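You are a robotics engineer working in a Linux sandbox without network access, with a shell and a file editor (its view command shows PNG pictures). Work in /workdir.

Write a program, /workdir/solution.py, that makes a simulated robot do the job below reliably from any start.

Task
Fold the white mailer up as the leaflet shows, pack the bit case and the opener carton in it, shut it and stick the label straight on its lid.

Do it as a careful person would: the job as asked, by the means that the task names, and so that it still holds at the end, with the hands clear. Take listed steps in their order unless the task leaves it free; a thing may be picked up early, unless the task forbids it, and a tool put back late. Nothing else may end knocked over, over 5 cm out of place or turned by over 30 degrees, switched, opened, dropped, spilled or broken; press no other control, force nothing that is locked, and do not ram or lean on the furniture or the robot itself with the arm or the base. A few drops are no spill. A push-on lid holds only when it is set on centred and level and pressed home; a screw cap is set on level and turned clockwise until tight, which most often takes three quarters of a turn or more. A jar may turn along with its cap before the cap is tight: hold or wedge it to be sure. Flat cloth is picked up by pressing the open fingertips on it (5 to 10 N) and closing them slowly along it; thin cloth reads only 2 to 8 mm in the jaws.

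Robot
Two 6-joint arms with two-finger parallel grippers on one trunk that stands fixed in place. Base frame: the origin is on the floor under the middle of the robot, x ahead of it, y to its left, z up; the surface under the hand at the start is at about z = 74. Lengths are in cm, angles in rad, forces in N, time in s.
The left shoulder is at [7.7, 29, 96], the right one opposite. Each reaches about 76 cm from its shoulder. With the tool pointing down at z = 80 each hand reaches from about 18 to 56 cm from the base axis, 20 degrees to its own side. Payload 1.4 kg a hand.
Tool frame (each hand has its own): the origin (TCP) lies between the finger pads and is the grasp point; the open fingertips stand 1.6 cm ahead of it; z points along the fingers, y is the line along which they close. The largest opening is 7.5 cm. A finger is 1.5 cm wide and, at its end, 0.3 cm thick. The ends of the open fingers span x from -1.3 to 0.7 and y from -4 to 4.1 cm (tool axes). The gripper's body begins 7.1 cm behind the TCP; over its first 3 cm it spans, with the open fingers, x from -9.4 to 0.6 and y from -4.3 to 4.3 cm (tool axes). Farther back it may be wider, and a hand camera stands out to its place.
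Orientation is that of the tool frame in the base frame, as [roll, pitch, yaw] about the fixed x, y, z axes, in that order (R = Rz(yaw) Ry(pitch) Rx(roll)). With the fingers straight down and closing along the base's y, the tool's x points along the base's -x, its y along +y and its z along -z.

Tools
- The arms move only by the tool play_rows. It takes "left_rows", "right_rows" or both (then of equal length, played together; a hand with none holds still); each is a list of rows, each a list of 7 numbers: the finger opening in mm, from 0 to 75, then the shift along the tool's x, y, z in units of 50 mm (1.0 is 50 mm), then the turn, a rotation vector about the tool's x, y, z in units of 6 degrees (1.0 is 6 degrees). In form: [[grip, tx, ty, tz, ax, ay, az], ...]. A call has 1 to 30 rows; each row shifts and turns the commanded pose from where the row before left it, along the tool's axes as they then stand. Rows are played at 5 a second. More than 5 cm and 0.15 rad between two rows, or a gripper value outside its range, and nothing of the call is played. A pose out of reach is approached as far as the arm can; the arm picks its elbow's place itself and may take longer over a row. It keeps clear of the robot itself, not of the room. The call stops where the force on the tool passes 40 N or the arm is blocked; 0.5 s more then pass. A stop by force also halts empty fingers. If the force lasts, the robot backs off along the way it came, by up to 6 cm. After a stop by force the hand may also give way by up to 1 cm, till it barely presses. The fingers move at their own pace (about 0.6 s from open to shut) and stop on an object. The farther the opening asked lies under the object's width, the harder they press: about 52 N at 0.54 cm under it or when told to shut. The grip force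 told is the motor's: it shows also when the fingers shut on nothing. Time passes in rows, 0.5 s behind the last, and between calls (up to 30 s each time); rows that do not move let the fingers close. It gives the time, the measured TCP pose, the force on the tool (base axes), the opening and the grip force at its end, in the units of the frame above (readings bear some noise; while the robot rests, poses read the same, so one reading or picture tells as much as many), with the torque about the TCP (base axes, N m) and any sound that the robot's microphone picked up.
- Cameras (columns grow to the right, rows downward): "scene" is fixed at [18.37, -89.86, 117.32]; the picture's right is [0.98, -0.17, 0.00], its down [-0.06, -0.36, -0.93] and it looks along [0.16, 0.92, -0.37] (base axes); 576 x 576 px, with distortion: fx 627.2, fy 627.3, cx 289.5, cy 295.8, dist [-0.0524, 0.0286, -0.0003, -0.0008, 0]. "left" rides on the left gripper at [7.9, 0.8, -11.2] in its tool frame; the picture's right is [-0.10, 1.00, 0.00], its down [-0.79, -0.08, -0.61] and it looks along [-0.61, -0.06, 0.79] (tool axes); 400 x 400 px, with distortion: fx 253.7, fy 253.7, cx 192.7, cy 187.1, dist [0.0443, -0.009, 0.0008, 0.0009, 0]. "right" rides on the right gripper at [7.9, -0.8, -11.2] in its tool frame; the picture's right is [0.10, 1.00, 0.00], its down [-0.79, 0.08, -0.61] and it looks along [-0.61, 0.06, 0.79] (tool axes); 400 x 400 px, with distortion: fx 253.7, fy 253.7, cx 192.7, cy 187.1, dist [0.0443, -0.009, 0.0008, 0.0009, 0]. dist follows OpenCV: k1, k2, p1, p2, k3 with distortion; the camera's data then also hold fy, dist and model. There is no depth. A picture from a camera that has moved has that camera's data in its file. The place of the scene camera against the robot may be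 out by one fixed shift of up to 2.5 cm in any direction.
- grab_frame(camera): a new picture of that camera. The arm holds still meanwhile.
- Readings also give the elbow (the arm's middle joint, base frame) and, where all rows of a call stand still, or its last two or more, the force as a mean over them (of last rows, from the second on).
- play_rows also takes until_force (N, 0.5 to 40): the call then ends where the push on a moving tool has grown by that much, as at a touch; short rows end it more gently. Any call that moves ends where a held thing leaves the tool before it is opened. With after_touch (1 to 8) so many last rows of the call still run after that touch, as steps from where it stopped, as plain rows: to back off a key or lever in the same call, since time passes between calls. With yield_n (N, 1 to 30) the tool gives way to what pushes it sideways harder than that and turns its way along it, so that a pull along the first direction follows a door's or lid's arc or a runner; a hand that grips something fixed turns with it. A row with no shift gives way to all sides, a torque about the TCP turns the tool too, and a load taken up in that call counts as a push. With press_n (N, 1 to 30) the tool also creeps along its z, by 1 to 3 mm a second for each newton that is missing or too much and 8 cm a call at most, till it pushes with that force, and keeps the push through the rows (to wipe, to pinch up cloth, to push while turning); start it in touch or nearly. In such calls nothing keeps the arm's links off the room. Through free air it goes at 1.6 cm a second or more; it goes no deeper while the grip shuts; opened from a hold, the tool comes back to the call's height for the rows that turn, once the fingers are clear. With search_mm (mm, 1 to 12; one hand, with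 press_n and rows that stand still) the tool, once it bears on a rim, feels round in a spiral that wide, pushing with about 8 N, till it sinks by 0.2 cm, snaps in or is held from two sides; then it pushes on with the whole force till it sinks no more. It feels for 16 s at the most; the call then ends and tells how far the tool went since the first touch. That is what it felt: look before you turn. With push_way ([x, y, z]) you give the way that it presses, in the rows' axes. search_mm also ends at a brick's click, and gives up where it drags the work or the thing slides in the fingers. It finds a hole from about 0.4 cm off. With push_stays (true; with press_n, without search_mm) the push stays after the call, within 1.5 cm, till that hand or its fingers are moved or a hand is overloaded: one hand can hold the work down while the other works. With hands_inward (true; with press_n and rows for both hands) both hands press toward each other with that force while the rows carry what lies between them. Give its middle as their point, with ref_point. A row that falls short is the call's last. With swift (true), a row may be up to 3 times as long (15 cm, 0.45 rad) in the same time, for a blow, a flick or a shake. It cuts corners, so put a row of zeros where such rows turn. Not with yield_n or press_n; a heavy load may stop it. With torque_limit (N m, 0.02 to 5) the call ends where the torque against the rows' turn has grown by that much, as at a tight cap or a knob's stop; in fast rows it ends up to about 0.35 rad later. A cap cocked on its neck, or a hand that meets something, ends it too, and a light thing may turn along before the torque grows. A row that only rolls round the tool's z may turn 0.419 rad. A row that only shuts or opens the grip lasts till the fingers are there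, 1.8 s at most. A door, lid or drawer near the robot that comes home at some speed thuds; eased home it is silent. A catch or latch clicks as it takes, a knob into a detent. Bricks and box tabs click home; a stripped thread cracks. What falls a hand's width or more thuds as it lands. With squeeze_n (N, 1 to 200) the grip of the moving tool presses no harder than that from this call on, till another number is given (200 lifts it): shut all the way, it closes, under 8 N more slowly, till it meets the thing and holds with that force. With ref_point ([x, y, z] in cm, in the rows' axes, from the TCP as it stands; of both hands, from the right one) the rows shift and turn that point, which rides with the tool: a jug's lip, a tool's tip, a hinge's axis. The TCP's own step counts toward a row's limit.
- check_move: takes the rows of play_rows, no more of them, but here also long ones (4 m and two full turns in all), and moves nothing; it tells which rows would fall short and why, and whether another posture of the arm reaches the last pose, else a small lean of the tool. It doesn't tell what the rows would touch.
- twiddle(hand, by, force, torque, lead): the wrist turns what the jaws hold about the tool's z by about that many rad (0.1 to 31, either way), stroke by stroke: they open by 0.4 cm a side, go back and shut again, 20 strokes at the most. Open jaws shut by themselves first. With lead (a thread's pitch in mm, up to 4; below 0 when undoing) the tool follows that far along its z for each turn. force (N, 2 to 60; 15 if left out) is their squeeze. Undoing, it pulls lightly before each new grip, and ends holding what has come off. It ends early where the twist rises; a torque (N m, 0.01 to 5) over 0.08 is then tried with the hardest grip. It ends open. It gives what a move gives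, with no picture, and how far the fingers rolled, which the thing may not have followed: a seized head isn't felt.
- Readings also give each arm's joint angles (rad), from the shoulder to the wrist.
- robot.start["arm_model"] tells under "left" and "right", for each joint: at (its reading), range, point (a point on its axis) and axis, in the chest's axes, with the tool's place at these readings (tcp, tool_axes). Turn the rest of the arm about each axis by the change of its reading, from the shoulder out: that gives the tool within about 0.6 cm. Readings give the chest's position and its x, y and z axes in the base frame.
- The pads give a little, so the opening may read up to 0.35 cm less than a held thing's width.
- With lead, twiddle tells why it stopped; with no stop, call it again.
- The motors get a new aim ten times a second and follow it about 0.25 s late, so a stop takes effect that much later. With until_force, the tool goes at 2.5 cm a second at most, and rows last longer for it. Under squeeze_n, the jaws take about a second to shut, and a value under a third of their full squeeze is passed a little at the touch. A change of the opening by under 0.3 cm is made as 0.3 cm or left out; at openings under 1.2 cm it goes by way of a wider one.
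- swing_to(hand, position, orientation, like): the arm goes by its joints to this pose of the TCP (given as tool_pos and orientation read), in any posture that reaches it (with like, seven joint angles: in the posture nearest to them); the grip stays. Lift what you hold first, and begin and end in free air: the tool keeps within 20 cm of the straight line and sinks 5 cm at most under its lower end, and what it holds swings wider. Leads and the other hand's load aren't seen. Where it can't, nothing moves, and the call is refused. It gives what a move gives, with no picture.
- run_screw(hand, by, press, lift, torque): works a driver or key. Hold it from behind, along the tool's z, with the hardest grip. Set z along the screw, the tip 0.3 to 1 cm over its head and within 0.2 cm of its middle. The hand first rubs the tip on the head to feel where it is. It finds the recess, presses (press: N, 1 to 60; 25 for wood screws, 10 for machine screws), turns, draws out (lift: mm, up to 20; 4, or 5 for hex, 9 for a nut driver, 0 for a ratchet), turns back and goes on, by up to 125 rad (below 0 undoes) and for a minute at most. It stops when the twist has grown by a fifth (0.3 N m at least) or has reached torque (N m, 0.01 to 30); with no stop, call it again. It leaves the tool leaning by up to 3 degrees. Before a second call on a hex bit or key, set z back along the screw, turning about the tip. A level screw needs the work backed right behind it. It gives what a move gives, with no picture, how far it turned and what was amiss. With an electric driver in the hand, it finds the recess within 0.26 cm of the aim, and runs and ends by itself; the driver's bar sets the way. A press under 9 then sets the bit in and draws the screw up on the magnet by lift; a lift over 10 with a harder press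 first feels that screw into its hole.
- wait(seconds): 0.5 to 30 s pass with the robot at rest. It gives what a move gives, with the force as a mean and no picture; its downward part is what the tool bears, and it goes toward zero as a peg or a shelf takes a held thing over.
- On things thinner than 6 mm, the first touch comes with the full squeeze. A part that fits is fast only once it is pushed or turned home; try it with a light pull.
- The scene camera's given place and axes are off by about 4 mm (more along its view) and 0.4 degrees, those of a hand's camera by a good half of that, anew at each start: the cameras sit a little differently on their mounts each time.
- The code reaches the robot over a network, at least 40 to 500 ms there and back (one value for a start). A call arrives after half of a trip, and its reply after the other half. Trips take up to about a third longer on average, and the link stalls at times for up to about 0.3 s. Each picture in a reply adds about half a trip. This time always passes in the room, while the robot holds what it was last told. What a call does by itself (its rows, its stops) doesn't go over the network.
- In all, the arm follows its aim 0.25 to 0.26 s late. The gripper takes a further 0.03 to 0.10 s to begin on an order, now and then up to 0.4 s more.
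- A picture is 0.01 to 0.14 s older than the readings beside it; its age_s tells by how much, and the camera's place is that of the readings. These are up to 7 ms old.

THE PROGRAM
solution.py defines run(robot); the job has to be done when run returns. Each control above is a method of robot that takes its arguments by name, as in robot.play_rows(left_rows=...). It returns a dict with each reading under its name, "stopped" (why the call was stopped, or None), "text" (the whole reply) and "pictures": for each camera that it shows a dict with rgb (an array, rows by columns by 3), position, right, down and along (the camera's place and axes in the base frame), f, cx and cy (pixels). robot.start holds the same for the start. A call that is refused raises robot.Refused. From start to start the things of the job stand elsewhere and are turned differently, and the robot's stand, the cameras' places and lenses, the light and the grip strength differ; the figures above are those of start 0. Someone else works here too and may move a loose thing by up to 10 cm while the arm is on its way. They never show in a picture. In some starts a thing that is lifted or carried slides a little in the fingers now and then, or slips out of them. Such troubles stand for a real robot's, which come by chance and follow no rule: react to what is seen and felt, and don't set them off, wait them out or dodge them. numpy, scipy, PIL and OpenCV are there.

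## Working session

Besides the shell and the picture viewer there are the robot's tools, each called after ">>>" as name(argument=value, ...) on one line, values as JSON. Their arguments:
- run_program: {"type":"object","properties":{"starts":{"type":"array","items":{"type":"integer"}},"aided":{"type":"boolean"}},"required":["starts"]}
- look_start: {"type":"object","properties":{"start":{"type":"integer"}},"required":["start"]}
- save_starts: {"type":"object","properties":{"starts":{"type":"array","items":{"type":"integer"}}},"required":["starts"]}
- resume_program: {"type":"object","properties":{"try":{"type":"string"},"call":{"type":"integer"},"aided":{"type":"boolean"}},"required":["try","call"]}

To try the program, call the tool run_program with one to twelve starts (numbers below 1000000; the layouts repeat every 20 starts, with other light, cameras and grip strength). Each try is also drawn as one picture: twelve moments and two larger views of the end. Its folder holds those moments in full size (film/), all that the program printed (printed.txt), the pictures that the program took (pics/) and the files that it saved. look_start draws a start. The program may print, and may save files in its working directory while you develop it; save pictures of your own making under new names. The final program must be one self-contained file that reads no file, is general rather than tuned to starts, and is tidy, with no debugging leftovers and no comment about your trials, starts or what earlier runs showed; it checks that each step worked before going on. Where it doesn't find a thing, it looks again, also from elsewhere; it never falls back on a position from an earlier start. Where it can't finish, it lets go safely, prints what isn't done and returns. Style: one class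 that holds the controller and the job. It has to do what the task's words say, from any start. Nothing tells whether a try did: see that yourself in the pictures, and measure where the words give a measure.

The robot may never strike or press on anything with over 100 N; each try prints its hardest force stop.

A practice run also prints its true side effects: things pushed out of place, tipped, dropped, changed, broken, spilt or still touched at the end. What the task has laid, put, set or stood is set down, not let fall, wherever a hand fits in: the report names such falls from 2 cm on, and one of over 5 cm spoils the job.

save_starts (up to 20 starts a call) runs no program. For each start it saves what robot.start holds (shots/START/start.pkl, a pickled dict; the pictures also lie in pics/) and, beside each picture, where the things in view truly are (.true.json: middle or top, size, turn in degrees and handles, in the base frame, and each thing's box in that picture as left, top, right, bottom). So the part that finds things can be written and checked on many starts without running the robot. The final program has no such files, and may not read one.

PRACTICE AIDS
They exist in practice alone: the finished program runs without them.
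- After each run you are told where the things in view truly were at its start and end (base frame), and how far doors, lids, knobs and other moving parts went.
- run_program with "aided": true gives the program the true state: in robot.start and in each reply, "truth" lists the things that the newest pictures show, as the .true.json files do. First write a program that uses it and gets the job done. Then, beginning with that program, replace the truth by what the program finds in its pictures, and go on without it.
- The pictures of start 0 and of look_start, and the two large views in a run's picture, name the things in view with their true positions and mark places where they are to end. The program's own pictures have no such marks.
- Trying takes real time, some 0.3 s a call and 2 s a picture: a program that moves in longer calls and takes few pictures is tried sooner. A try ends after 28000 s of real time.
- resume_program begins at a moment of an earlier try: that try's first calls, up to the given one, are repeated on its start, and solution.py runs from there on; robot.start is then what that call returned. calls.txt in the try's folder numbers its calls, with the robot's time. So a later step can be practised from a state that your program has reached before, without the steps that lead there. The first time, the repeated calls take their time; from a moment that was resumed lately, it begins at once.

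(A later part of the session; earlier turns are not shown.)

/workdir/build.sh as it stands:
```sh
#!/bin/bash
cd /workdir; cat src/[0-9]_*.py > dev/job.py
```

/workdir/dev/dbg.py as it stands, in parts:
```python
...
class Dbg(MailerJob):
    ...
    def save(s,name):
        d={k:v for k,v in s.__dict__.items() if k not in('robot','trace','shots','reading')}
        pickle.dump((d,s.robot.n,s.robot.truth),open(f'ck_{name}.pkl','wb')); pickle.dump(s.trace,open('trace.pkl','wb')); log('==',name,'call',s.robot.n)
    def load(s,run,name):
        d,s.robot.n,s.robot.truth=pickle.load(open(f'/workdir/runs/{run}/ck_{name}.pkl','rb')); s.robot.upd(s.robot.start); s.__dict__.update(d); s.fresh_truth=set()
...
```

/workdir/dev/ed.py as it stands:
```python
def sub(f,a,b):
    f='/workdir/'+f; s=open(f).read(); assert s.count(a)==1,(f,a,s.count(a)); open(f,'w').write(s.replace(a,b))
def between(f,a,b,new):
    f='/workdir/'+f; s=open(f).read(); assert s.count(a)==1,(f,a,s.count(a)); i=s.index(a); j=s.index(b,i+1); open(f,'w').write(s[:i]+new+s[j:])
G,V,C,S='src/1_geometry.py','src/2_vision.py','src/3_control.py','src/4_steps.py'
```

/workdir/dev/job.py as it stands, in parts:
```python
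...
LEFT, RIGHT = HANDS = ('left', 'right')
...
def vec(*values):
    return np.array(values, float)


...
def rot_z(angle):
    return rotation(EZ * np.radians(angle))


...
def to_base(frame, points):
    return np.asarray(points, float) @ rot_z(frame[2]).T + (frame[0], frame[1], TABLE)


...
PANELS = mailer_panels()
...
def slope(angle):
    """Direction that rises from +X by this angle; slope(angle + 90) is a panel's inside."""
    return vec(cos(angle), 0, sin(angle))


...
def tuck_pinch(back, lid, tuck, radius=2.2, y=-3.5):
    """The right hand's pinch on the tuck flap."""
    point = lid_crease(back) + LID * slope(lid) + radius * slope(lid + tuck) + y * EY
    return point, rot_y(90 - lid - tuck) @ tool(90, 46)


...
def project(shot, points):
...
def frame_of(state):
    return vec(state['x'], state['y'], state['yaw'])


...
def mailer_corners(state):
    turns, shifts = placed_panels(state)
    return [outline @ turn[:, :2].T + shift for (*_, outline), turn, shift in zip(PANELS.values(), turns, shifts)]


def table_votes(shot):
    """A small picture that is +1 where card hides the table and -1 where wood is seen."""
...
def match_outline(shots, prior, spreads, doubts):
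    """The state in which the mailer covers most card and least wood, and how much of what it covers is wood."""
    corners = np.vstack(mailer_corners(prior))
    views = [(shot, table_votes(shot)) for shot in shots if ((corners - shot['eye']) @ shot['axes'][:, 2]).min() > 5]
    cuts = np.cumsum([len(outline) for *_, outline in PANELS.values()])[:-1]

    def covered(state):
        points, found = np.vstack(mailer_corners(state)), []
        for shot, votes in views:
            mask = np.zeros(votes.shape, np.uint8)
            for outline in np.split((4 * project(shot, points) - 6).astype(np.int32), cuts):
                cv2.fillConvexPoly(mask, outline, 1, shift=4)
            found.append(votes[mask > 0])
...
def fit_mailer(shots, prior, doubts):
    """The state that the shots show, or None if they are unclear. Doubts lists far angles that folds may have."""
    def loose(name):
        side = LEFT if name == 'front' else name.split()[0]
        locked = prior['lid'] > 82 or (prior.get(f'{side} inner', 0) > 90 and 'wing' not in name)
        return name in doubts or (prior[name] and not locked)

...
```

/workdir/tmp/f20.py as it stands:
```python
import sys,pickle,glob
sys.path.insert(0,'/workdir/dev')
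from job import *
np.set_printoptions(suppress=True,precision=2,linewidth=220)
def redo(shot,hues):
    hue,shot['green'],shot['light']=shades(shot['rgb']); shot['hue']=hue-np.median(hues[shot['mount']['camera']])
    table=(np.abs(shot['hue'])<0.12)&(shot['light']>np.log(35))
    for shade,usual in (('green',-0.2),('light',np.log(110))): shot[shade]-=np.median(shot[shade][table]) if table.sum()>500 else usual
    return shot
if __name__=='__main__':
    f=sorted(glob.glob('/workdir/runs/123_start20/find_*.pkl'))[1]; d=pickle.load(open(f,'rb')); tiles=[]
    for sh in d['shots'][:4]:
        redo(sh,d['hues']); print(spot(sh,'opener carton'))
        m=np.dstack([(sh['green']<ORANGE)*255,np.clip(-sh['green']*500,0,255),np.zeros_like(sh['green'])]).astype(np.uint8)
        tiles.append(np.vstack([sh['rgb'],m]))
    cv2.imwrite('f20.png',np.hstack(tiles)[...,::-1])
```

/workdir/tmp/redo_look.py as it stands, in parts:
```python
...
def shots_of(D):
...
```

```bash
cd /workdir/tmp && cat redo_look.py; ls ../runs/126_start77/*.pkl | head -40; sed -n 1,200p ../dev/dbg.py
```

```text
from f20 import *
import time
np.set_printoptions(precision=1)
def shots_of(D):
    shots=[redo(dict(s),D['hues']) for s in D['shots'][-3:]]
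    for s in shots:
        c=s['mount']['camera']; s['eye'],s['axes']=camera_pose(s['mount'],D['errors'][c])
        if c in HANDS:
            tips = TIP + np.outer((-0.5, 0.5), D['open'][c] * EY)
            first, last = np.sort(project({**s, **s['mount']}, tips)[:, 0]).astype(int)
            s['light'][262:] = s['light'][140:, :first + 8] = s['light'][140:, last - 8:] = -5
    return shots
if __name__=='__main__':
  n=0
  for f in sys.argv[1:]:
    D=pickle.load(open(f,'rb')); T=D['truth']
    if not T: continue
    st=fit_mailer(shots_of(D),dict(D['prior']),D['doubts'] or {}); n+=1
    old=frame_of(D['result'])-frame_of(T); new=frame_of(st)-frame_of(T) if st else vec(9,9,9)
    diff={k:(round(st[k]),round(D['result'][k]),round(T[k])) for k in PANELS if st and k in T and abs(st[k]-D['result'][k])>5}
    if diff or (np.abs(new-old)>(.2,.2,1)).any(): print(f[-24:],D['where'],'old',old,'new',new,diff,flush=True)
  print(n,'looks')
../runs/126_start77/ck_back.pkl
../runs/126_start77/ck_carton.pkl
../runs/126_start77/ck_case.pkl
../runs/126_start77/ck_clear.pkl
../runs/126_start77/ck_end.pkl
../runs/126_start77/ck_front.pkl
../runs/126_start77/ck_left.pkl
../runs/126_start77/ck_prepare.pkl
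../runs/126_start77/ck_right.pkl
../runs/126_start77/ck_shut.pkl
../runs/126_start77/ck_square.pkl
../runs/126_start77/ck_tuck.pkl
../runs/126_start77/ck_wings.pkl
../runs/126_start77/fail_329.pkl
../runs/126_start77/fail_353.pkl
../runs/126_start77/fail_464.pkl
../runs/126_start77/fail_521.pkl
../runs/126_start77/fail_593.pkl
../runs/126_start77/fail_609.pkl
../runs/126_start77/fail_625.pkl
../runs/126_start77/fail_642.pkl
../runs/126_start77/fail_659.pkl
../runs/126_start77/fail_675.pkl
../runs/126_start77/find_025.pkl
../runs/126_start77/find_029.pkl
../runs/126_start77/find_031.pkl
../runs/126_start77/find_044.pkl
../runs/126_start77/find_398.pkl
../runs/126_start77/find_418.pkl
../runs/126_start77/look_116.pkl
../runs/126_start77/look_136.pkl
../runs/126_start77/look_141.pkl
../runs/126_start77/look_146.pkl
../runs/126_start77/look_150.pkl
../runs/126_start77/look_165.pkl
../runs/126_start77/look_182.pkl
../runs/126_start77/look_207.pkl
../runs/126_start77/look_219.pkl
../runs/126_start77/look_227.pkl
../runs/126_start77/look_255.pkl
"""development harness: logging, checkpoints, truth for look()"""
import sys,os,re,pickle,inspect,builtins,traceback,time,copy
sys.path.insert(0,'/workdir/dev')
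import job
from job import *
np.set_printoptions(suppress=True,precision=1,linewidth=220)
NAME={'front':'front wall','back':'back wall','lid':'lid','tuck':'tuck flap'}
for h in HANDS: NAME.update({f'{h} {a}':f'{h} {b}' for a,b in (('front ear','front ear'),('back ear','back ear'),('wing','lid wing'),('outer','outer wall'),('top','wall top'),('inner','inner wall'))})
SHORT={k:k.replace('left ','L').replace('right ','R').replace('front ear','fe').replace('back ear','be') for k in NAME}
KEYS='prepare clear square back front left right tuck case carton wings shut peel label'.split()
PLUMB={'expect','look','dump','carry','find','survey','shoot_past_fingers','move','go','both','fly','press','set_grip','pinch','withdraw','play','g','<lambda>','log_call','clamp','wait','shoot','<dictcomp>','<listcomp>'}
_log=open('log.txt','w')
def log(*a): builtins.print(*a,file=_log,flush=True)
class Count:
    def __init__(s,r): s._r=r; s.n=0; s.start=r.start; s.Refused=r.Refused; s.truth={}; s.fresh=set(); s.upd(r.start); s.clock=0
    def upd(s,r):
        s.clock=r.get('clock',0) or getattr(s,'clock',0); s.fresh=set()
        for t in r.get('truth') or []: k=t['name'].replace('white mailer ',''); s.truth[k]=t; s.fresh.add(k)
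    def __getattr__(s,k):
        f=getattr(s._r,k)
        def g(**kw):
            s.n+=1; r=f(**kw); s.upd(r); return r
        return g
def true_frame(T):
    m=T['white mailer']; yaw=wrap(m['yaw']+90,180); est=[(yaw,1/0.3)]
    return vec(*m['centre'][:2],yaw)
class Dbg(MailerJob):
    use_truth=True
    def __init__(s,robot):
        super().__init__(Count(robot)); s.anchor=None; s.trace=[]; s.stage=''; s.nlook=0; s.shots=[]; s.last={}
    @property
    def aided(s): return bool(s.robot.truth)
    def true_box(s):
        T=s.robot.truth; f=true_frame(T); ys=[f[2]]; w=[1.]
        for k in ('front wall','back wall','left outer wall','right outer wall'):
            if k in s.robot.fresh:
                a=T[k]['axis']; ys.append(f[2]+wrap(np.degrees(np.arctan2(a[1],a[0]))-f[2],90)); w.append(1.)
        f[2]=np.average(ys,weights=w); return f
    def mine(s,f):
        if s.anchor is None: return f
        t,m=s.anchor; return vec(*to_base(m,to_frame(t,(f[0],f[1],TABLE)))[:2],f[2]+m[2]-t[2])
    def true_state(s):
        T=s.robot.truth; st={k:T[v]['now'] for k,v in NAME.items() if v in T}; st.update(zip(('x','y','yaw'),s.mine(s.true_box()))); return st
    def where(s):
        for f in inspect.stack(0)[1:]:
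            if f.function not in PLUMB and f.function!='where': return f'{f.function}:{f.lineno}'
    def report(s):
        if not s.aided: return ''
        st=s.true_state(); b=frame_of(st); out=[f"{SHORT[k]}{'' if NAME[k] in s.robot.fresh else '?'} {st[k]:.0f}" for k in NAME if k in st and abs(st[k]-s.last.get(k,0))>1.5]
        for k in NAME:
            if k in st and abs(st[k]-s.last.get(k,0))>1.5: s.last[k]=st[k]
        d=np.r_[to_frame(s.box,(b[0],b[1],TABLE))[:2],b[2]-s.box[2]]; tilt=s.robot.truth['white mailer']['tilt']
        for k in ITEMS:
            if k in s.robot.fresh and s.anchor is not None and s.stage in('case','carton','wings','shut'):
                v=s.robot.truth[k]; p=np.r_[to_frame(b,to_base(s.anchor[1],to_frame(s.anchor[0],v['centre']))),wrap(v['yaw']+s.anchor[1][2]-s.anchor[0][2]-b[2]-90,180)]
                if abs(p[1])<6 and np.abs((p-s.last.get(k,99))*(1,1,1,.1)).max()>0.25: out.append(f'{k[0]}{p}'); s.last[k]=p
        if np.abs((d-s.last.get('box',ORIGIN))*(1,1,0.2)).max()>0.15 or tilt: out.append(f'box{d}'+(f't{tilt}' if tilt else '')); s.last['box']=d
        return '| '+' '.join(out) if out else ''
    def log_call(s,hands,stop=None):
        r=s.reading; t=f"{s.robot.n} [{r['clock']:.0f}] {s.where()}"
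        for h in hands:
            p,R=s.tip(h); a=s.aim(h); t+=f" {h[0].upper()}{p} e{p-a[0]} F{(rot_z(-s.box[2])@r[h+'_contact_force']).round().astype(int)} o{r[h+'_opening']}"
        odd=[l[:130] for l in r['text'].split('\n') if not l.startswith(('left_','right_','chest','clock','stops so far','truth')) and 'joints allow' not in l and 'changed by as much' not in l and l.strip()]
        log(re.sub(r'\[ +','[',re.sub(r'  +',' ',t)),s.report(),*(['!!',stop] if stop else []),*odd)
        s.trace.append(dict(n=s.robot.n,stage=s.stage,where=s.where(),box=s.box.copy(),tips={h:s.tip(h,ORIGIN) for h in HANDS},open={h:s.opening(h) for h in HANDS},state=s.true_state() if s.aided else None,
            things={k:s.robot.truth[k] for k in SIZES if k in s.robot.fresh},reading={k:v for k,v in r.items() if k not in('pictures','truth','text')}))
    def play(s,path,**o):
        stop=super().play(path,**o); s.log_call(list(path[0]),stop); return stop
    def wait(s,t): super().wait(t); s.log_call([])
    def shoot(s,c):
        shot=super().shoot(c); s.shots.append(shot); s.fresh_truth=getattr(s,'fresh_truth',set())|s.robot.fresh; return shot
    def dump(s,tag,**kw):
        slim=[{k:v for k,v in x.items() if k not in('hue','green','light')} for x in s.shots]; s.shots=[]; s.nlook+=1
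        pickle.dump(dict(shots=slim,stage=s.stage,where=s.where(),hues=s.wood_hues,errors=s.errors,truth=s.true_state() if s.aided else None,fresh=s.fresh_truth,things={k:s.robot.truth.get(k) for k in SIZES},anchor=s.anchor,
            tips={h:s.tip(h,ORIGIN) for h in HANDS},open={h:s.opening(h) for h in HANDS},**kw),open(f'{tag}_{s.robot.n:03d}.pkl','wb')); s.fresh_truth=set()
    def survey(s,stations):
        s.shots=[]; cal=job.calibrate
        def spy(*a):
            out=cal(*a); log('misfits',[m['camera'][0] for m,*_ in a[0]],out[2]); return out
        job.calibrate=spy
        try: super().survey(stations)
        finally: job.calibrate=cal; s.dump('survey',box=s.box.copy())
        if s.aided: s.anchor=(s.true_box(),s.box.copy()); log('anchor',s.anchor)
        for h in HANDS: log(h,np.degrees(s.errors[h][:6]),s.errors[h][6:]/ERROR_SPREAD[6:])
    def find(s,hand,name,near=None):
        s.shots=[]
        try:
            f=super().find(hand,name,near)
            if s.aided and name in s.robot.truth:
                t=s.robot.truth[name]; g=s.mine(vec(*t['centre'][:2],t['yaw']+90*(name=='label'))); log('found',name,f,'error',(f-g)[:2].round(2).tolist(),round(wrap(f[2]-g[2],180),1),'pictures',len(s.shots))
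            return f
        finally: s.dump('find',name=name)
    def look(s,doubts=None):
        s.shots=[]; prior=dict(s.folds,x=s.box[0],y=s.box[1],yaw=s.box[2]); fe,mo=job.fit_edges,job.match_outline; q=[]
        def spy(*a):
            out=fe(*a); q.append(f'{(np.abs(out[2])<0.7).sum()}/{len(out[2])}'); return out
        def spy2(*a):
            out=mo(*a); q.append(f'w{out[1]:.2f}'); return out
        job.fit_edges,job.match_outline=spy,spy2
        try: super().look(doubts)
        finally:
            job.fit_edges,job.match_outline=fe,mo; s.dump('look',prior=prior,doubts=doubts,result=dict(s.folds,x=s.box[0],y=s.box[1],yaw=s.box[2]))
            t=f"{s.robot.n} LOOK {s.where()} {s.box} "+' '.join(f'{SHORT[k]}{v:.0f}' for k,v in s.folds.items() if k in SHORT and abs(v-prior[k])>2.5)+' '+' '.join(q)+(f' off{s.carton_offset:.1f}' if getattr(s,'carton_offset',0) else '')
            if s.aided:
                st=s.true_state(); t+=f' ERR {s.box-frame_of(st)} '+' '.join(f'{SHORT[k]}{s.folds[k]-st[k]:+.0f}' for k in NAME if k in st and abs(s.folds[k]-st[k])>3.5)
            log(re.sub(r'\[ +','[',re.sub(r'  +',' ',t)))
    def attempt(s,name,*actions):
        def wrapped(a):
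            def f():
                try: a()
                except (RuntimeError,s.robot.Refused) as e:
                    log('!!!! FAIL',name,e,[f'{x.name}:{x.lineno}' for x in traceback.extract_tb(e.__traceback__)[1:] if x.name not in PLUMB]); pickle.dump(s.trace,open('trace.pkl','wb'))
                    s.shots=[]; s.shoot('scene'); s.dump('fail'); raise
            return f
        return super().attempt(name,*map(wrapped,actions))
    def steps(s): return [x for x,k in zip(super().steps(),KEYS) if k in s.todo]
    def complete(s,name,*a):
        s.stage=KEYS[[x[0] for x in MailerJob.steps(s)].index(name)]; s.save(s.stage); return super().complete(name,*a)
    def measure_hold(s,hold):
        s.shots=[]; out=super().measure_hold(hold); n=len(s.shots); s.dump('hold'); t=s.robot.truth.get('label'); p,R=s.tip(RIGHT,ORIGIN); F=R@label_axes(0,hold[2]).T
        log('HOLD',hold,out,'pictures',n,*(['true skew',round(np.degrees(np.arctan2(F[1,0],F[0,0]))+hold[2]-(t['yaw']+90),1),t['centre'],t['tilt'],p] if t else [])); return out
    def stick_label(s):
        try: super().stick_label()
        finally:
            s.dump('done')
            if s.aided: t=s.robot.truth['label']; b=s.true_box(); log('LABEL',to_frame(b,t['centre']),round(wrap(t['yaw']+90-b[2],180),1),t['tilt'])
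    def look_flat(s):
        super().look_flat(); s.shots=[]; log('FLAT',s.box,s.report())
    def save(s,name):
        d={k:v for k,v in s.__dict__.items() if k not in('robot','trace','shots','reading')}
        pickle.dump((d,s.robot.n,s.robot.truth),open(f'ck_{name}.pkl','wb')); pickle.dump(s.trace,open('trace.pkl','wb')); log('==',name,'call',s.robot.n)
    def load(s,run,name):
        d,s.robot.n,s.robot.truth=pickle.load(open(f'/workdir/runs/{run}/ck_{name}.pkl','rb')); s.robot.upd(s.robot.start); s.__dict__.update(d); s.fresh_truth=set()
def run_stages(robot,resume=None,upto='label',cls=Dbg,begin=None,**attrs):
    j=cls(robot); first=0
    if resume: j.load(*resume); first=KEYS.index(begin or resume[1])
    j.__dict__.update(attrs); j.todo=KEYS[first:KEYS.index(upto)+1]
    try: j.run(); j.save('end')
    except Exception as e:
        log(traceback.format_exc()[-900:]); print('CRASH',j.stage,repr(e)); pickle.dump(j.trace,open('trace.pkl','wb'))

class Watch(Dbg):
    """keeps the truth fresh with scene pictures in the named methods"""
    watch=('swing_lid',)
    def play(s,path,**o):
        stop=MailerJob.play(s,path,**o)
        if s.where().split(':')[0] in s.watch: r=s.reading; s.robot.grab_frame(camera='scene'); s.reading=r
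        s.log_call(list(path[0]),stop); return stop
```

```bash
cd /workdir/dev && python3 - <<'E'
from ed import *
sub(V,"""        side = LEFT if name == 'front' else name.split()[0]
""","""        side = {'front': LEFT, 'back': RIGHT}.get(name, name.split()[0])
""")
E
cd /workdir && ./build.sh && cd tmp && cat > tucklook.py <<'E'
from redo_look import *
import glob
E=[]
for f in sorted(glob.glob('/workdir/runs/12[346]_start*/look_*.pkl')):
    D=pickle.load(open(f,'rb')); T=D['truth']
    if not T or D['stage']!='tuck' or D['prior']['tuck']>20 or not D['where'].startswith('crease'): continue
    prior=dict(D['prior']); prior['lid']+=prior['back']-85; prior['back']=85
    st=fit_mailer(shots_of(D),prior,D['doubts'] or {})
    def err(s):
        if not s: return vec(9,9,9)
        p=lambda s:to_base(frame_of(s),tuck_pinch(s['back'],s['back']+s['lid'],0)[0])
        d=(p(s)-p(T))@rot_z(T['yaw']); a=T['back']+T['lid']
        return vec(d@slope(a+90),d@slope(a),d[1])
    print(f[-24:],'true back %.0f lid %.0f tuck %.0f'%(T['back'],T['lid'],T['tuck']),'old',err(D['result']),round(D['result']['back']),'new',err(st),(frame_of(st)-frame_of(T)) if st else None,flush=True)
E
python3 tucklook.py
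```

```text
123_start21/look_380.pkl true back 84 lid -25 tuck 0 old [ 0.1 -0.  -0. ] 85 new [ 0.  -0.1 -0.1] [ 0.   0.  -0.4]
123_start22/look_310.pkl true back 84 lid -26 tuck 0 old [ 0.2  0.  -0.2] 83 new [ 0.3 -0.1 -0.3] [-0.  -0.1 -0.6]
123_start23/look_299.pkl true back 83 lid -24 tuck 0 old [-0.   0.2  0.1] 83 new [-0.  0.  0.] [ 0.2  0.1 -0.5]
123_start24/look_317.pkl true back 84 lid -25 tuck 0 old [ 3.8 -0.9  0.1] 94 new [ 0.5 -0.   0.1] [ 0.1  0.1 -0.1]
123_start24/look_341.pkl true back 84 lid -26 tuck 0 old [-0.4  0.1  0.2] 86 new [-0.2  0.1  0.2] [ 0.3  0.2 -0.3]
123_start25/look_337.pkl true back 84 lid -25 tuck 0 old [ 0.3  0.  -0.1] 84 new [ 0.3 -0.  -0.1] [ 0.1 -0.1 -0. ]
123_start28/look_335.pkl true back 84 lid -26 tuck 0 old [0.1 0.1 0.1] 84 new [0.1 0.  0. ] [ 0.2 -0.1  0.4]
123_start29/look_315.pkl true back 84 lid -26 tuck 0 old [ 0.1  0.1 -0.1] 85 new [ 0.1  0.  -0.1] [ 0.2 -0.  -0.3]
124_start30/look_299.pkl true back 84 lid -26 tuck 0 old [-0.1 -0.1 -0.1] 86 new [-0.1 -0.1 -0. ] [ 0.   0.  -0.3]
124_start32/look_301.pkl true back 84 lid -24 tuck 0 old [0.2 0.1 0.3] 83 new [ 0.4 -0.1  0.2] [0.  0.2 0.2]
124_start33/look_348.pkl true back 84 lid -25 tuck 0 old [-0.4  0.1  0. ] 84 new [-0.4  0.  -0. ] [ 0.2  0.1 -0.5]
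124_start34/look_354.pkl true back 84 lid -25 tuck 0 old [-0.9  0.1  0.2] 84 new [-1.   0.   0.1] [ 0.3  0.2 -0.6]
124_start35/look_317.pkl true back 84 lid -26 tuck 0 old [-0.5  0.  -0. ] 84 new [-0.6  0.  -0.4] [ 0.2 -0.3 -0.2]
124_start37/look_331.pkl true back 84 lid -25 tuck -0 old [ 0.4 -0.   0. ] 86 new [ 0.4 -0.   0.1] [0.1 0.1 0.1]
124_start39/look_343.pkl true back 84 lid -25 tuck 0 old [ 0.1 -0.   0. ] 85 new [-0.1  0.  -0. ] [ 0.2  0.  -0.3]
124_start40/look_321.pkl true back 84 lid -26 tuck 0 old [-0.3 -0.  -0.4] 86 new [-0.4  0.1 -0.4] [ 0.3 -0.3 -0.3]
124_start46/look_333.pkl true back 83 lid -26 tuck 1 old [-0.1  0.1  0.3] 82 new [-0.1 -0.   0.3] [0.1 0.2 0.5]
124_start47/look_336.pkl true back 84 lid -25 tuck 0 old [-0.3  0.1  0.1] 83 new [-0.2  0.   0.1] [0.2 0.1 0.3]
124_start51/look_305.pkl true back 84 lid -25 tuck 0 old [-0.2  0.2  0.3] 83 new [-0.2  0.1  0.2] [ 0.3  0.2 -0. ]
126_start32/look_295.pkl true back 83 lid -24 tuck 1 old [0.3 0.  0.2] 83 new [ 0.5 -0.1  0. ] [-0.1 -0.   0.3]
126_start34/look_362.pkl true back 84 lid -27 tuck 0 old [-1.1  0.3  0.5] 84 new [-1.1  0.2  0.4] [ 0.6  0.4 -0.1]
126_start41/look_367.pkl true back 84 lid -26 tuck 0 old [-0.4  0.   0. ] 85 new [-0.4  0.1  0. ] [ 0.2 -0.   0.2]
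126_start43/look_288.pkl true back 84 lid -25 tuck 0 old [ 0.  -0.   0.1] 83 new [-0.2  0.  -0. ] [ 0.2 -0.1  0.2]
126_start44/look_295.pkl true back 84 lid -25 tuck 0 old [-0.2 -0.1 -0. ] 85 new [-0.2 -0.  -0. ] [ 0. -0. -0.]
126_start60/look_336.pkl true back 84 lid -24 tuck 0 old [ 0.8  0.  -0.1] 84 new [ 0.6 -0.  -0.2] [ 0.1 -0.1 -0.4]
126_start63/look_305.pkl true back 84 lid -25 tuck -0 old [-0.5  0.  -0.2] 87 new [-0.6  0.1 -0.2] [ 0.4  0.  -0.9]
126_start72/look_301.pkl true back 83 lid -26 tuck 0 old [0.  0.1 0.1] 83 new [ 0.1 -0.  -0. ] [ 0.1  0.1 -0.3]
126_start73/look_337.pkl true back 84 lid -24 tuck 0 old [-0.2  0.1 -0.2] 84 new [-0.2  0.  -0.2] [ 0.2 -0.2  0.2]
126_start77/look_325.pkl true back 84 lid -25 tuck 0 old [ 1.3 -0.6  0.1] 98 new [0.1 0.  0.2] [0.1 0.  0.5]
126_start77/look_349.pkl true back 84 lid -25 tuck 0 old [ 2.1 -0.5 -0.1] 94 new [ 2.8 -0.2 -0.1] [ 0.3 -0.  -0.2]
126_start77/look_373.pkl true back 84 lid -26 tuck 0 old [ 0.3 -0.1  0.1] 100 new [ 2.9 -0.3 -0.2] [ 0.2 -0.1 -0.4]
```

```bash
cd /workdir/tmp && cat > ov.py <<'E'
from redo_look import *
from PIL import Image
def overlay(f,prior=None,out='ov.png'):
    D=pickle.load(open(f,'rb')); T=D['truth']; shots=shots_of(D)
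    st=fit_mailer(shots_of(D),prior(D) if prior else dict(D['prior']),D['doubts'] or {})
    rough=match_outline(shots,prior(D) if prior else dict(D['prior']),{'x':1,'y':1,'yaw':2.5,'lid':6,'left wing':6},{})[0]
    print({k:round(v,1) for k,v in st.items() if abs(v-T.get(k,v))>.1 and k in('x','y','yaw','lid','tuck','left wing','right wing','back')},{k:round(rough[k],1) for k in('x','y','yaw','lid','left wing')},{k:round(T[k],1) for k in('x','y','yaw','lid','left wing','right wing')})
    ims=[]
    for s in shots:
        im=cv2.resize(s['rgb'],(640,640)); k=640/s['rgb'].shape[0]
        for state,col in((dict(D['prior'],**T),(0,255,0)),(st,(255,0,0))):
            for c in mailer_corners(state): cv2.polylines(im,[(project(s,c)*k).astype(np.int32)],True,col,1)
        ims.append(im)
    Image.fromarray(np.hstack(ims)).save(out)
def p85(D):
    prior=dict(D['prior']); prior['lid']+=prior['back']-85; prior['back']=85; return prior
if __name__=='__main__': overlay(sys.argv[1],p85)
E
python3 ov.py ../runs/126_start77/look_349.pkl
```

```text
{'back': 85, 'lid': np.float64(-12.0), 'tuck': np.float64(-12.2), 'left wing': np.float64(11.6), 'x': np.float64(37.0), 'yaw': np.float64(-0.7)} {'x': np.float64(37.8), 'y': np.float64(3.5), 'yaw': np.float64(0.0), 'lid': np.float64(-9.7), 'left wing': np.float64(9.1)} {'x': np.float64(36.7), 'y': np.float64(3.4), 'yaw': np.float64(-0.5), 'lid': -24.6, 'left wing': 9.8, 'right wing': 0.0}
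```

View /workdir/tmp/ov.png

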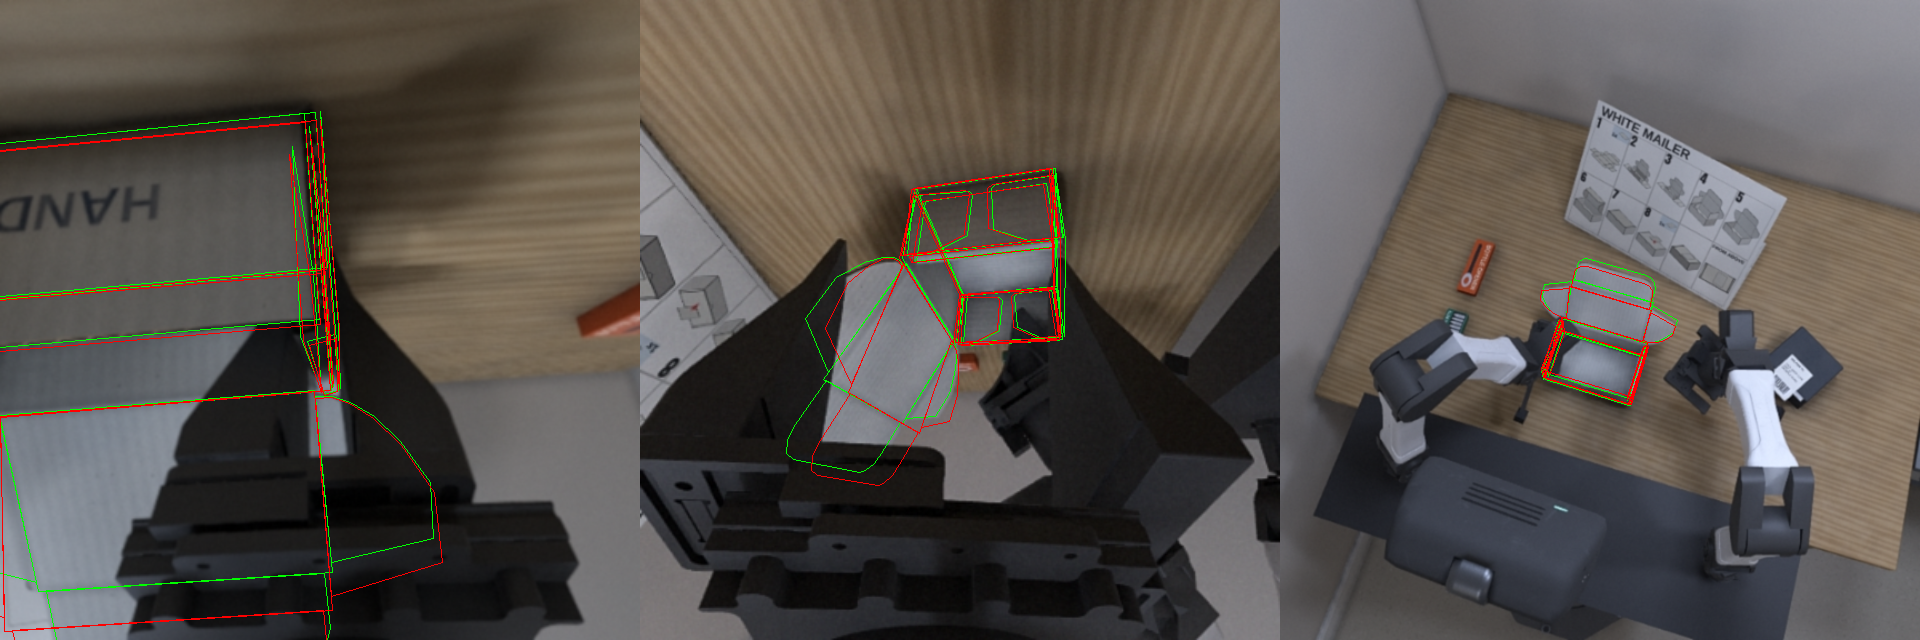

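```bash
cd /workdir/tmp && cat > votes.py <<'E'
from ov import *
D=pickle.load(open(sys.argv[1],'rb')); T=dict(D['prior'],**D['truth']); shots=shots_of(D)
ims=[]
for s in shots:
    v=cv2.resize(table_votes(s),(640,640),interpolation=cv2.INTER_NEAREST); k=640/s['rgb'].shape[0]
    im=cv2.resize(s['rgb'],(640,640)).astype(float); im[...,2]+=80*np.maximum(v,0); im[...,0]+=80*np.maximum(-v,0); im=np.clip(im,0,255).astype(np.uint8)
    for c in mailer_corners(T): cv2.polylines(im,[(project(s,c)*k).astype(np.int32)],True,(0,255,0),1)
    ims.append(im); print(s['mount']['camera'],((np.vstack(mailer_corners(T))-s['eye'])@s['axes'][:,2]).min())
Image.fromarray(np.hstack(ims)).save('ov.png'); print({k:round(v,1) for k,v in D['prior'].items()})
E
python3 votes.py ../runs/126_start77/look_349.pkl
```

```text
left 9.32010249193746
right 24.750357223906445
scene 128.78508494152496
{'floor': 0.0, 'front': 89, 'back': np.float64(87.3), 'lid': np.float64(-27.1), 'tuck': np.float64(1.7), 'left front ear': 89, 'left back ear': 89, 'left wing': np.float64(7.6), 'left outer': 90, 'left top': 79, 'left inner': 100, 'right front ear': 89, 'right back ear': 89, 'right wing': 0.0, 'right outer': 90, 'right top': 79, 'right inner': 100, 'x': np.float64(37.0), 'y': np.float64(3.0), 'yaw': np.float64(0.0)}
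```

View /workdir/tmp/ov.png

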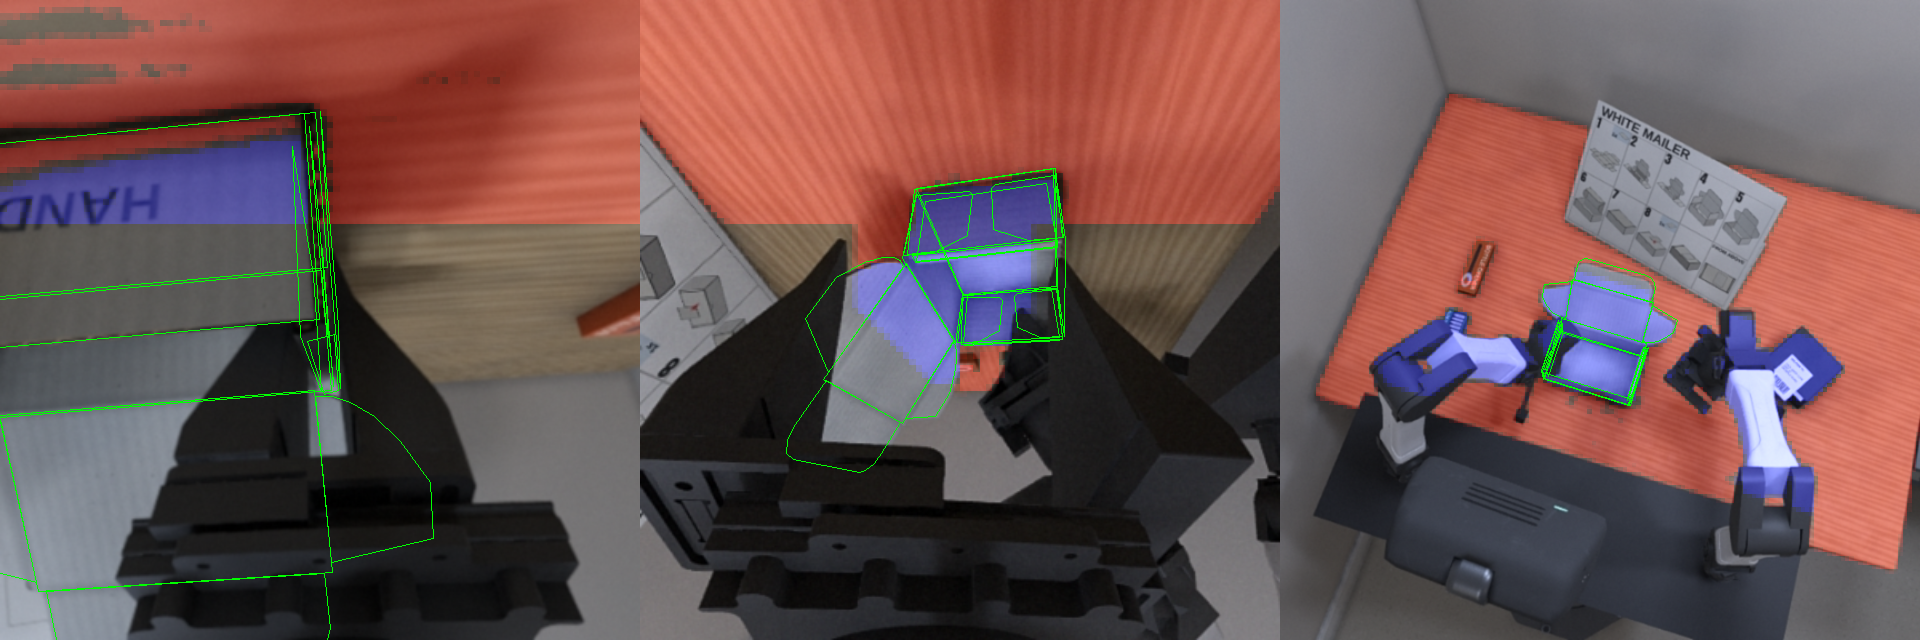

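```bash
cd /workdir/dev && python3 - <<'E'
from ed import *
sub(V,"""    views = [(shot, table_votes(shot)) for shot in shots if ((corners - shot['eye']) @ shot['axes'][:, 2]).min() > 5]
""","""    depths = [((corners - shot['eye']) @ shot['axes'][:, 2]).min() for shot in shots]
    views = [(shot, table_votes(shot) * min(depth / 22, 1) ** 3) for shot, depth in zip(shots, depths) if depth > 5]
""")
sub(V,'''    """The state in which the mailer covers most card and least wood, and how much of what it covers is wood."""''',
'''    """The state in which the mailer covers most card and least wood, and how much of what it covers is wood.

    A close view has many pixels and deep shade, and so counts less.
    """''')
E
cd /workdir && ./build.sh && cd tmp && cat > alllook.py <<'E'
from redo_look import *
import glob
n=0
for f in sorted(glob.glob(f'/workdir/runs/{sys.argv[1]}_start*/look_*.pkl')):
    D=pickle.load(open(f,'rb')); T=D['truth']
    if not T: continue
    prior=dict(D['prior'])
    if prior['right inner']>90 and prior['lid']<82 and not (prior['back']==87 and prior['left wing']==95): prior['lid']+=prior['back']-85; prior['back']=85
    st=fit_mailer(shots_of(D),prior,D['doubts'] or {}); n+=1
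    def err(s):
        if not s: return 9,None
        d=[np.linalg.norm(a-b,axis=1).max() for a,b in zip(mailer_corners(s),mailer_corners(dict(s,**T)))]
        names=list(PANELS); keep=[i for i,k in enumerate(names) if k in('floor','lid','front')]
        return round(max(d[i] for i in keep),1),(frame_of(s)-frame_of(T))
    o,w=err(D['result']),err(st)
    if abs(o[0]-w[0])>0.35 or w[0]>1.5: print(f[-24:],D['where'],'old',*o,'new',*w,flush=True)
print(n)
E
(python3 alllook.py 126 > a126.txt 2>&1 &) ; timeout 560 python3 alllook.py 124 > a124.txt 2>&1; sleep 10; cat a126.txt a124.txt | cut -c1-150
```

```text
126_start32/look_389.pkl swing_lid:1712 old 1.8 [ 0.1 -0.2  0.1] new 1.9 [ 0.1 -0.2  0.1]
126_start33/look_347.pkl review:1899 old 14.0 [ -7.8   7.9 -23.8] new 14.0 [ -7.8   7.9 -23.8]
126_start60/look_348.pkl crease_tuck:1616 old 2.1 [ 0.2 -0.2 -0.3] new 0.5 [ 0.2 -0.2 -0.2]
126_start63/look_381.pkl fold_wings:1723 old 1.7 [-0.5 -0.9 -1.7] new 0.4 [ 0.2  0.1 -0.5]
126_start66/look_122.pkl fold_back_wall:1363 old 12.8 [-0.1  0.   0.1] new 12.8 [-0.1  0.   0.1]
126_start66/look_134.pkl review:1899 old 39.0 [ -3.5 -21.  -28.3] new 27.2 [ -3.6 -22.5 -27.8]
126_start66/look_150.pkl review:1899 old 40.2 [ -4.8 -21.3 -27.1] new 40.2 [ -4.8 -21.3 -27.1]
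126_start66/look_187.pkl review:1899 old 40.3 [ -4.7 -21.6 -27.1] new 40.7 [ -4.9 -22.1 -27.1]
126_start66/look_224.pkl review:1899 old 40.5 [ -4.8 -21.8 -27.2] new 40.5 [ -4.8 -21.8 -27.2]
126_start66/look_260.pkl review:1899 old 40.4 [ -4.8 -21.7 -27.2] new 40.4 [ -4.8 -21.7 -27.2]
126_start72/look_189.pkl fold_side:1562 old 1.7 [ 0.1 -0.1  0.3] new 0.2 [ 0.1 -0.1  0.3]
126_start77/look_325.pkl crease_tuck:1604 old 1.4 [0.4 0.  0.3] new 0.4 [0.1 0.3 0.5]
126_start77/look_349.pkl crease_tuck:1604 old 1.9 [ 0.3 -0.  -0.4] new 0.5 [0.2 0.3 0.1]
126_start77/look_373.pkl crease_tuck:1604 old 1.8 [ 1.6 -0.   0.7] new 0.6 [0.3 0.4 0.2]
126_start77/look_385.pkl crease_tuck:1616 old 2.1 [ 1.9 -0.   1. ] new 0.4 [ 0.2 -0.1  0.1]
126_start77/look_574.pkl swing_lid:1712 old 3.6 [-0.2 -0.   0.2] new 3.5 [-0.3  0.   0.1]
126_start77/look_600.pkl review:1899 old 0.3 [-0.1 -0.  -0.1] new 0.8 [-0.3  0.4  0.6]
126_start77/look_616.pkl review:1899 old 0.3 [-0.1 -0.  -0.1] new 0.7 [-0.4  0.3  0.6]
126_start77/look_633.pkl review:1899 old 0.3 [-0.2  0.  -0. ] new 0.9 [-0.4  0.6  0.6]
297
124_start33/look_304.pkl raise_flap:1489 old 0.8 [ 0.2  0.7 -0.4] new 0.4 [ 0.2  0.3 -0.4]
124_start33/look_427.pkl fold_wings:1717 old 0.2 [-0.1 -0.1  0.2] new 0.6 [ 0.2  0.  -0.7]
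124_start34/look_313.pkl raise_flap:1489 old 0.7 [ 0.  -0.5 -0.1] new 0.2 [ 0.  0. -0.]
124_start34/look_526.pkl shut:1756 old 3.6 [-0.   0.3 -0.1] new 3.6 [-0.   0.3 -0.1]
124_start34/look_534.pkl review:1892 old 3.8 [ 0.   0.3 -0.1] new 3.8 [ 0.   0.3 -0.1]
124_start34/look_542.pkl shut:1756 old 3.4 [-0.   0.3 -0.1] new 3.4 [-0.   0.3 -0.1]
124_start34/look_549.pkl review:1892 old 3.5 [-0.   0.4 -0.1] new 3.5 [-0.   0.4 -0.1]
124_start34/look_557.pkl shut:1756 old 3.3 [-0.   0.3 -0.2] new 3.3 [-0.   0.3 -0.2]
124_start34/look_566.pkl review:1892 old 3.2 [-0.1  0.4 -0.1] new 3.2 [-0.1  0.4 -0.1]
124_start34/look_574.pkl shut:1756 old 2.9 [-0.1  0.5 -0.1] new 2.9 [-0.1  0.5 -0.1]
124_start34/look_581.pkl review:1892 old 2.8 [-0.1  0.5 -0. ] new 2.8 [-0.1  0.5 -0. ]
124_start34/look_589.pkl shut:1756 old 2.4 [-0.1  0.4 -0. ] new 2.4 [-0.1  0.4 -0. ]
124_start34/look_598.pkl review:1892 old 2.4 [-0.1  0.4 -0. ] new 2.4 [-0.1  0.4 -0. ]
124_start35/look_274.pkl raise_flap:1489 old 0.5 [-0.  -0.3 -0.2] new 0.9 [ 0.2 -0.8 -0.5]
124_start39/look_305.pkl raise_flap:1489 old 0.8 [-0.2 -0.6  0.3] new 0.4 [ 0.  -0.3  0.2]
124_start40/look_270.pkl fold_side:1557 old 0.7 [ 0.1 -0.5 -0.2] new 0.3 [ 0.1 -0.  -0.2]
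124_start46/look_113.pkl drag_blank:1340 old 3.5 [-2.1 -0.3  7.3] new 0.1 [ 0.  -0.1  0.1]
124_start46/look_276.pkl fold_side:1553 old 0.9 [ 0.2 -0.3 -0.1] new 9 None
124_start46/look_325.pkl fold_side:1565 old 0.2 [ 0.  -0.1  0.3] new 15.9 [-14.8  -4.8  -0.6]
124_start46/look_333.pkl crease_tuck:1598 old 0.4 [0.1 0.2 0.5] new 9 None
124_start46/look_345.pkl crease_tuck:1610 old 0.3 [0.1 0.1 0.1] new 9 None
124_start46/look_430.pkl fold_wings:1717 old 0.8 [-0.4  0.1  1.7] new 0.3 [ 0.1  0.1 -0. ]
124_start47/look_296.pkl raise_flap:1489 old 0.9 [-0.2 -0.8  0.5] new 0.5 [-0.2 -0.3  0.3]
306
```

```bash
cd /workdir/tmp && python3 votes.py ../runs/124_start46/look_325.pkl
```

```text
left 9.610976078249045
right 25.597712895772126
scene 85.32624128756355
{'floor': 0.0, 'front': 89, 'back': np.float64(82.4), 'lid': np.float64(-24.2), 'tuck': 0.0, 'left front ear': 89, 'left back ear': 89, 'left wing': np.float64(13.8), 'left outer': np.float64(84.4), 'left top': np.float64(77.3), 'left inner': np.float64(98.0), 'right front ear': 89, 'right back ear': 89, 'right wing': 0.0, 'right outer': 90, 'right top': 81, 'right inner': 98, 'x': np.float64(38.8), 'y': np.float64(16.7), 'yaw': np.float64(-1.0)}
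```

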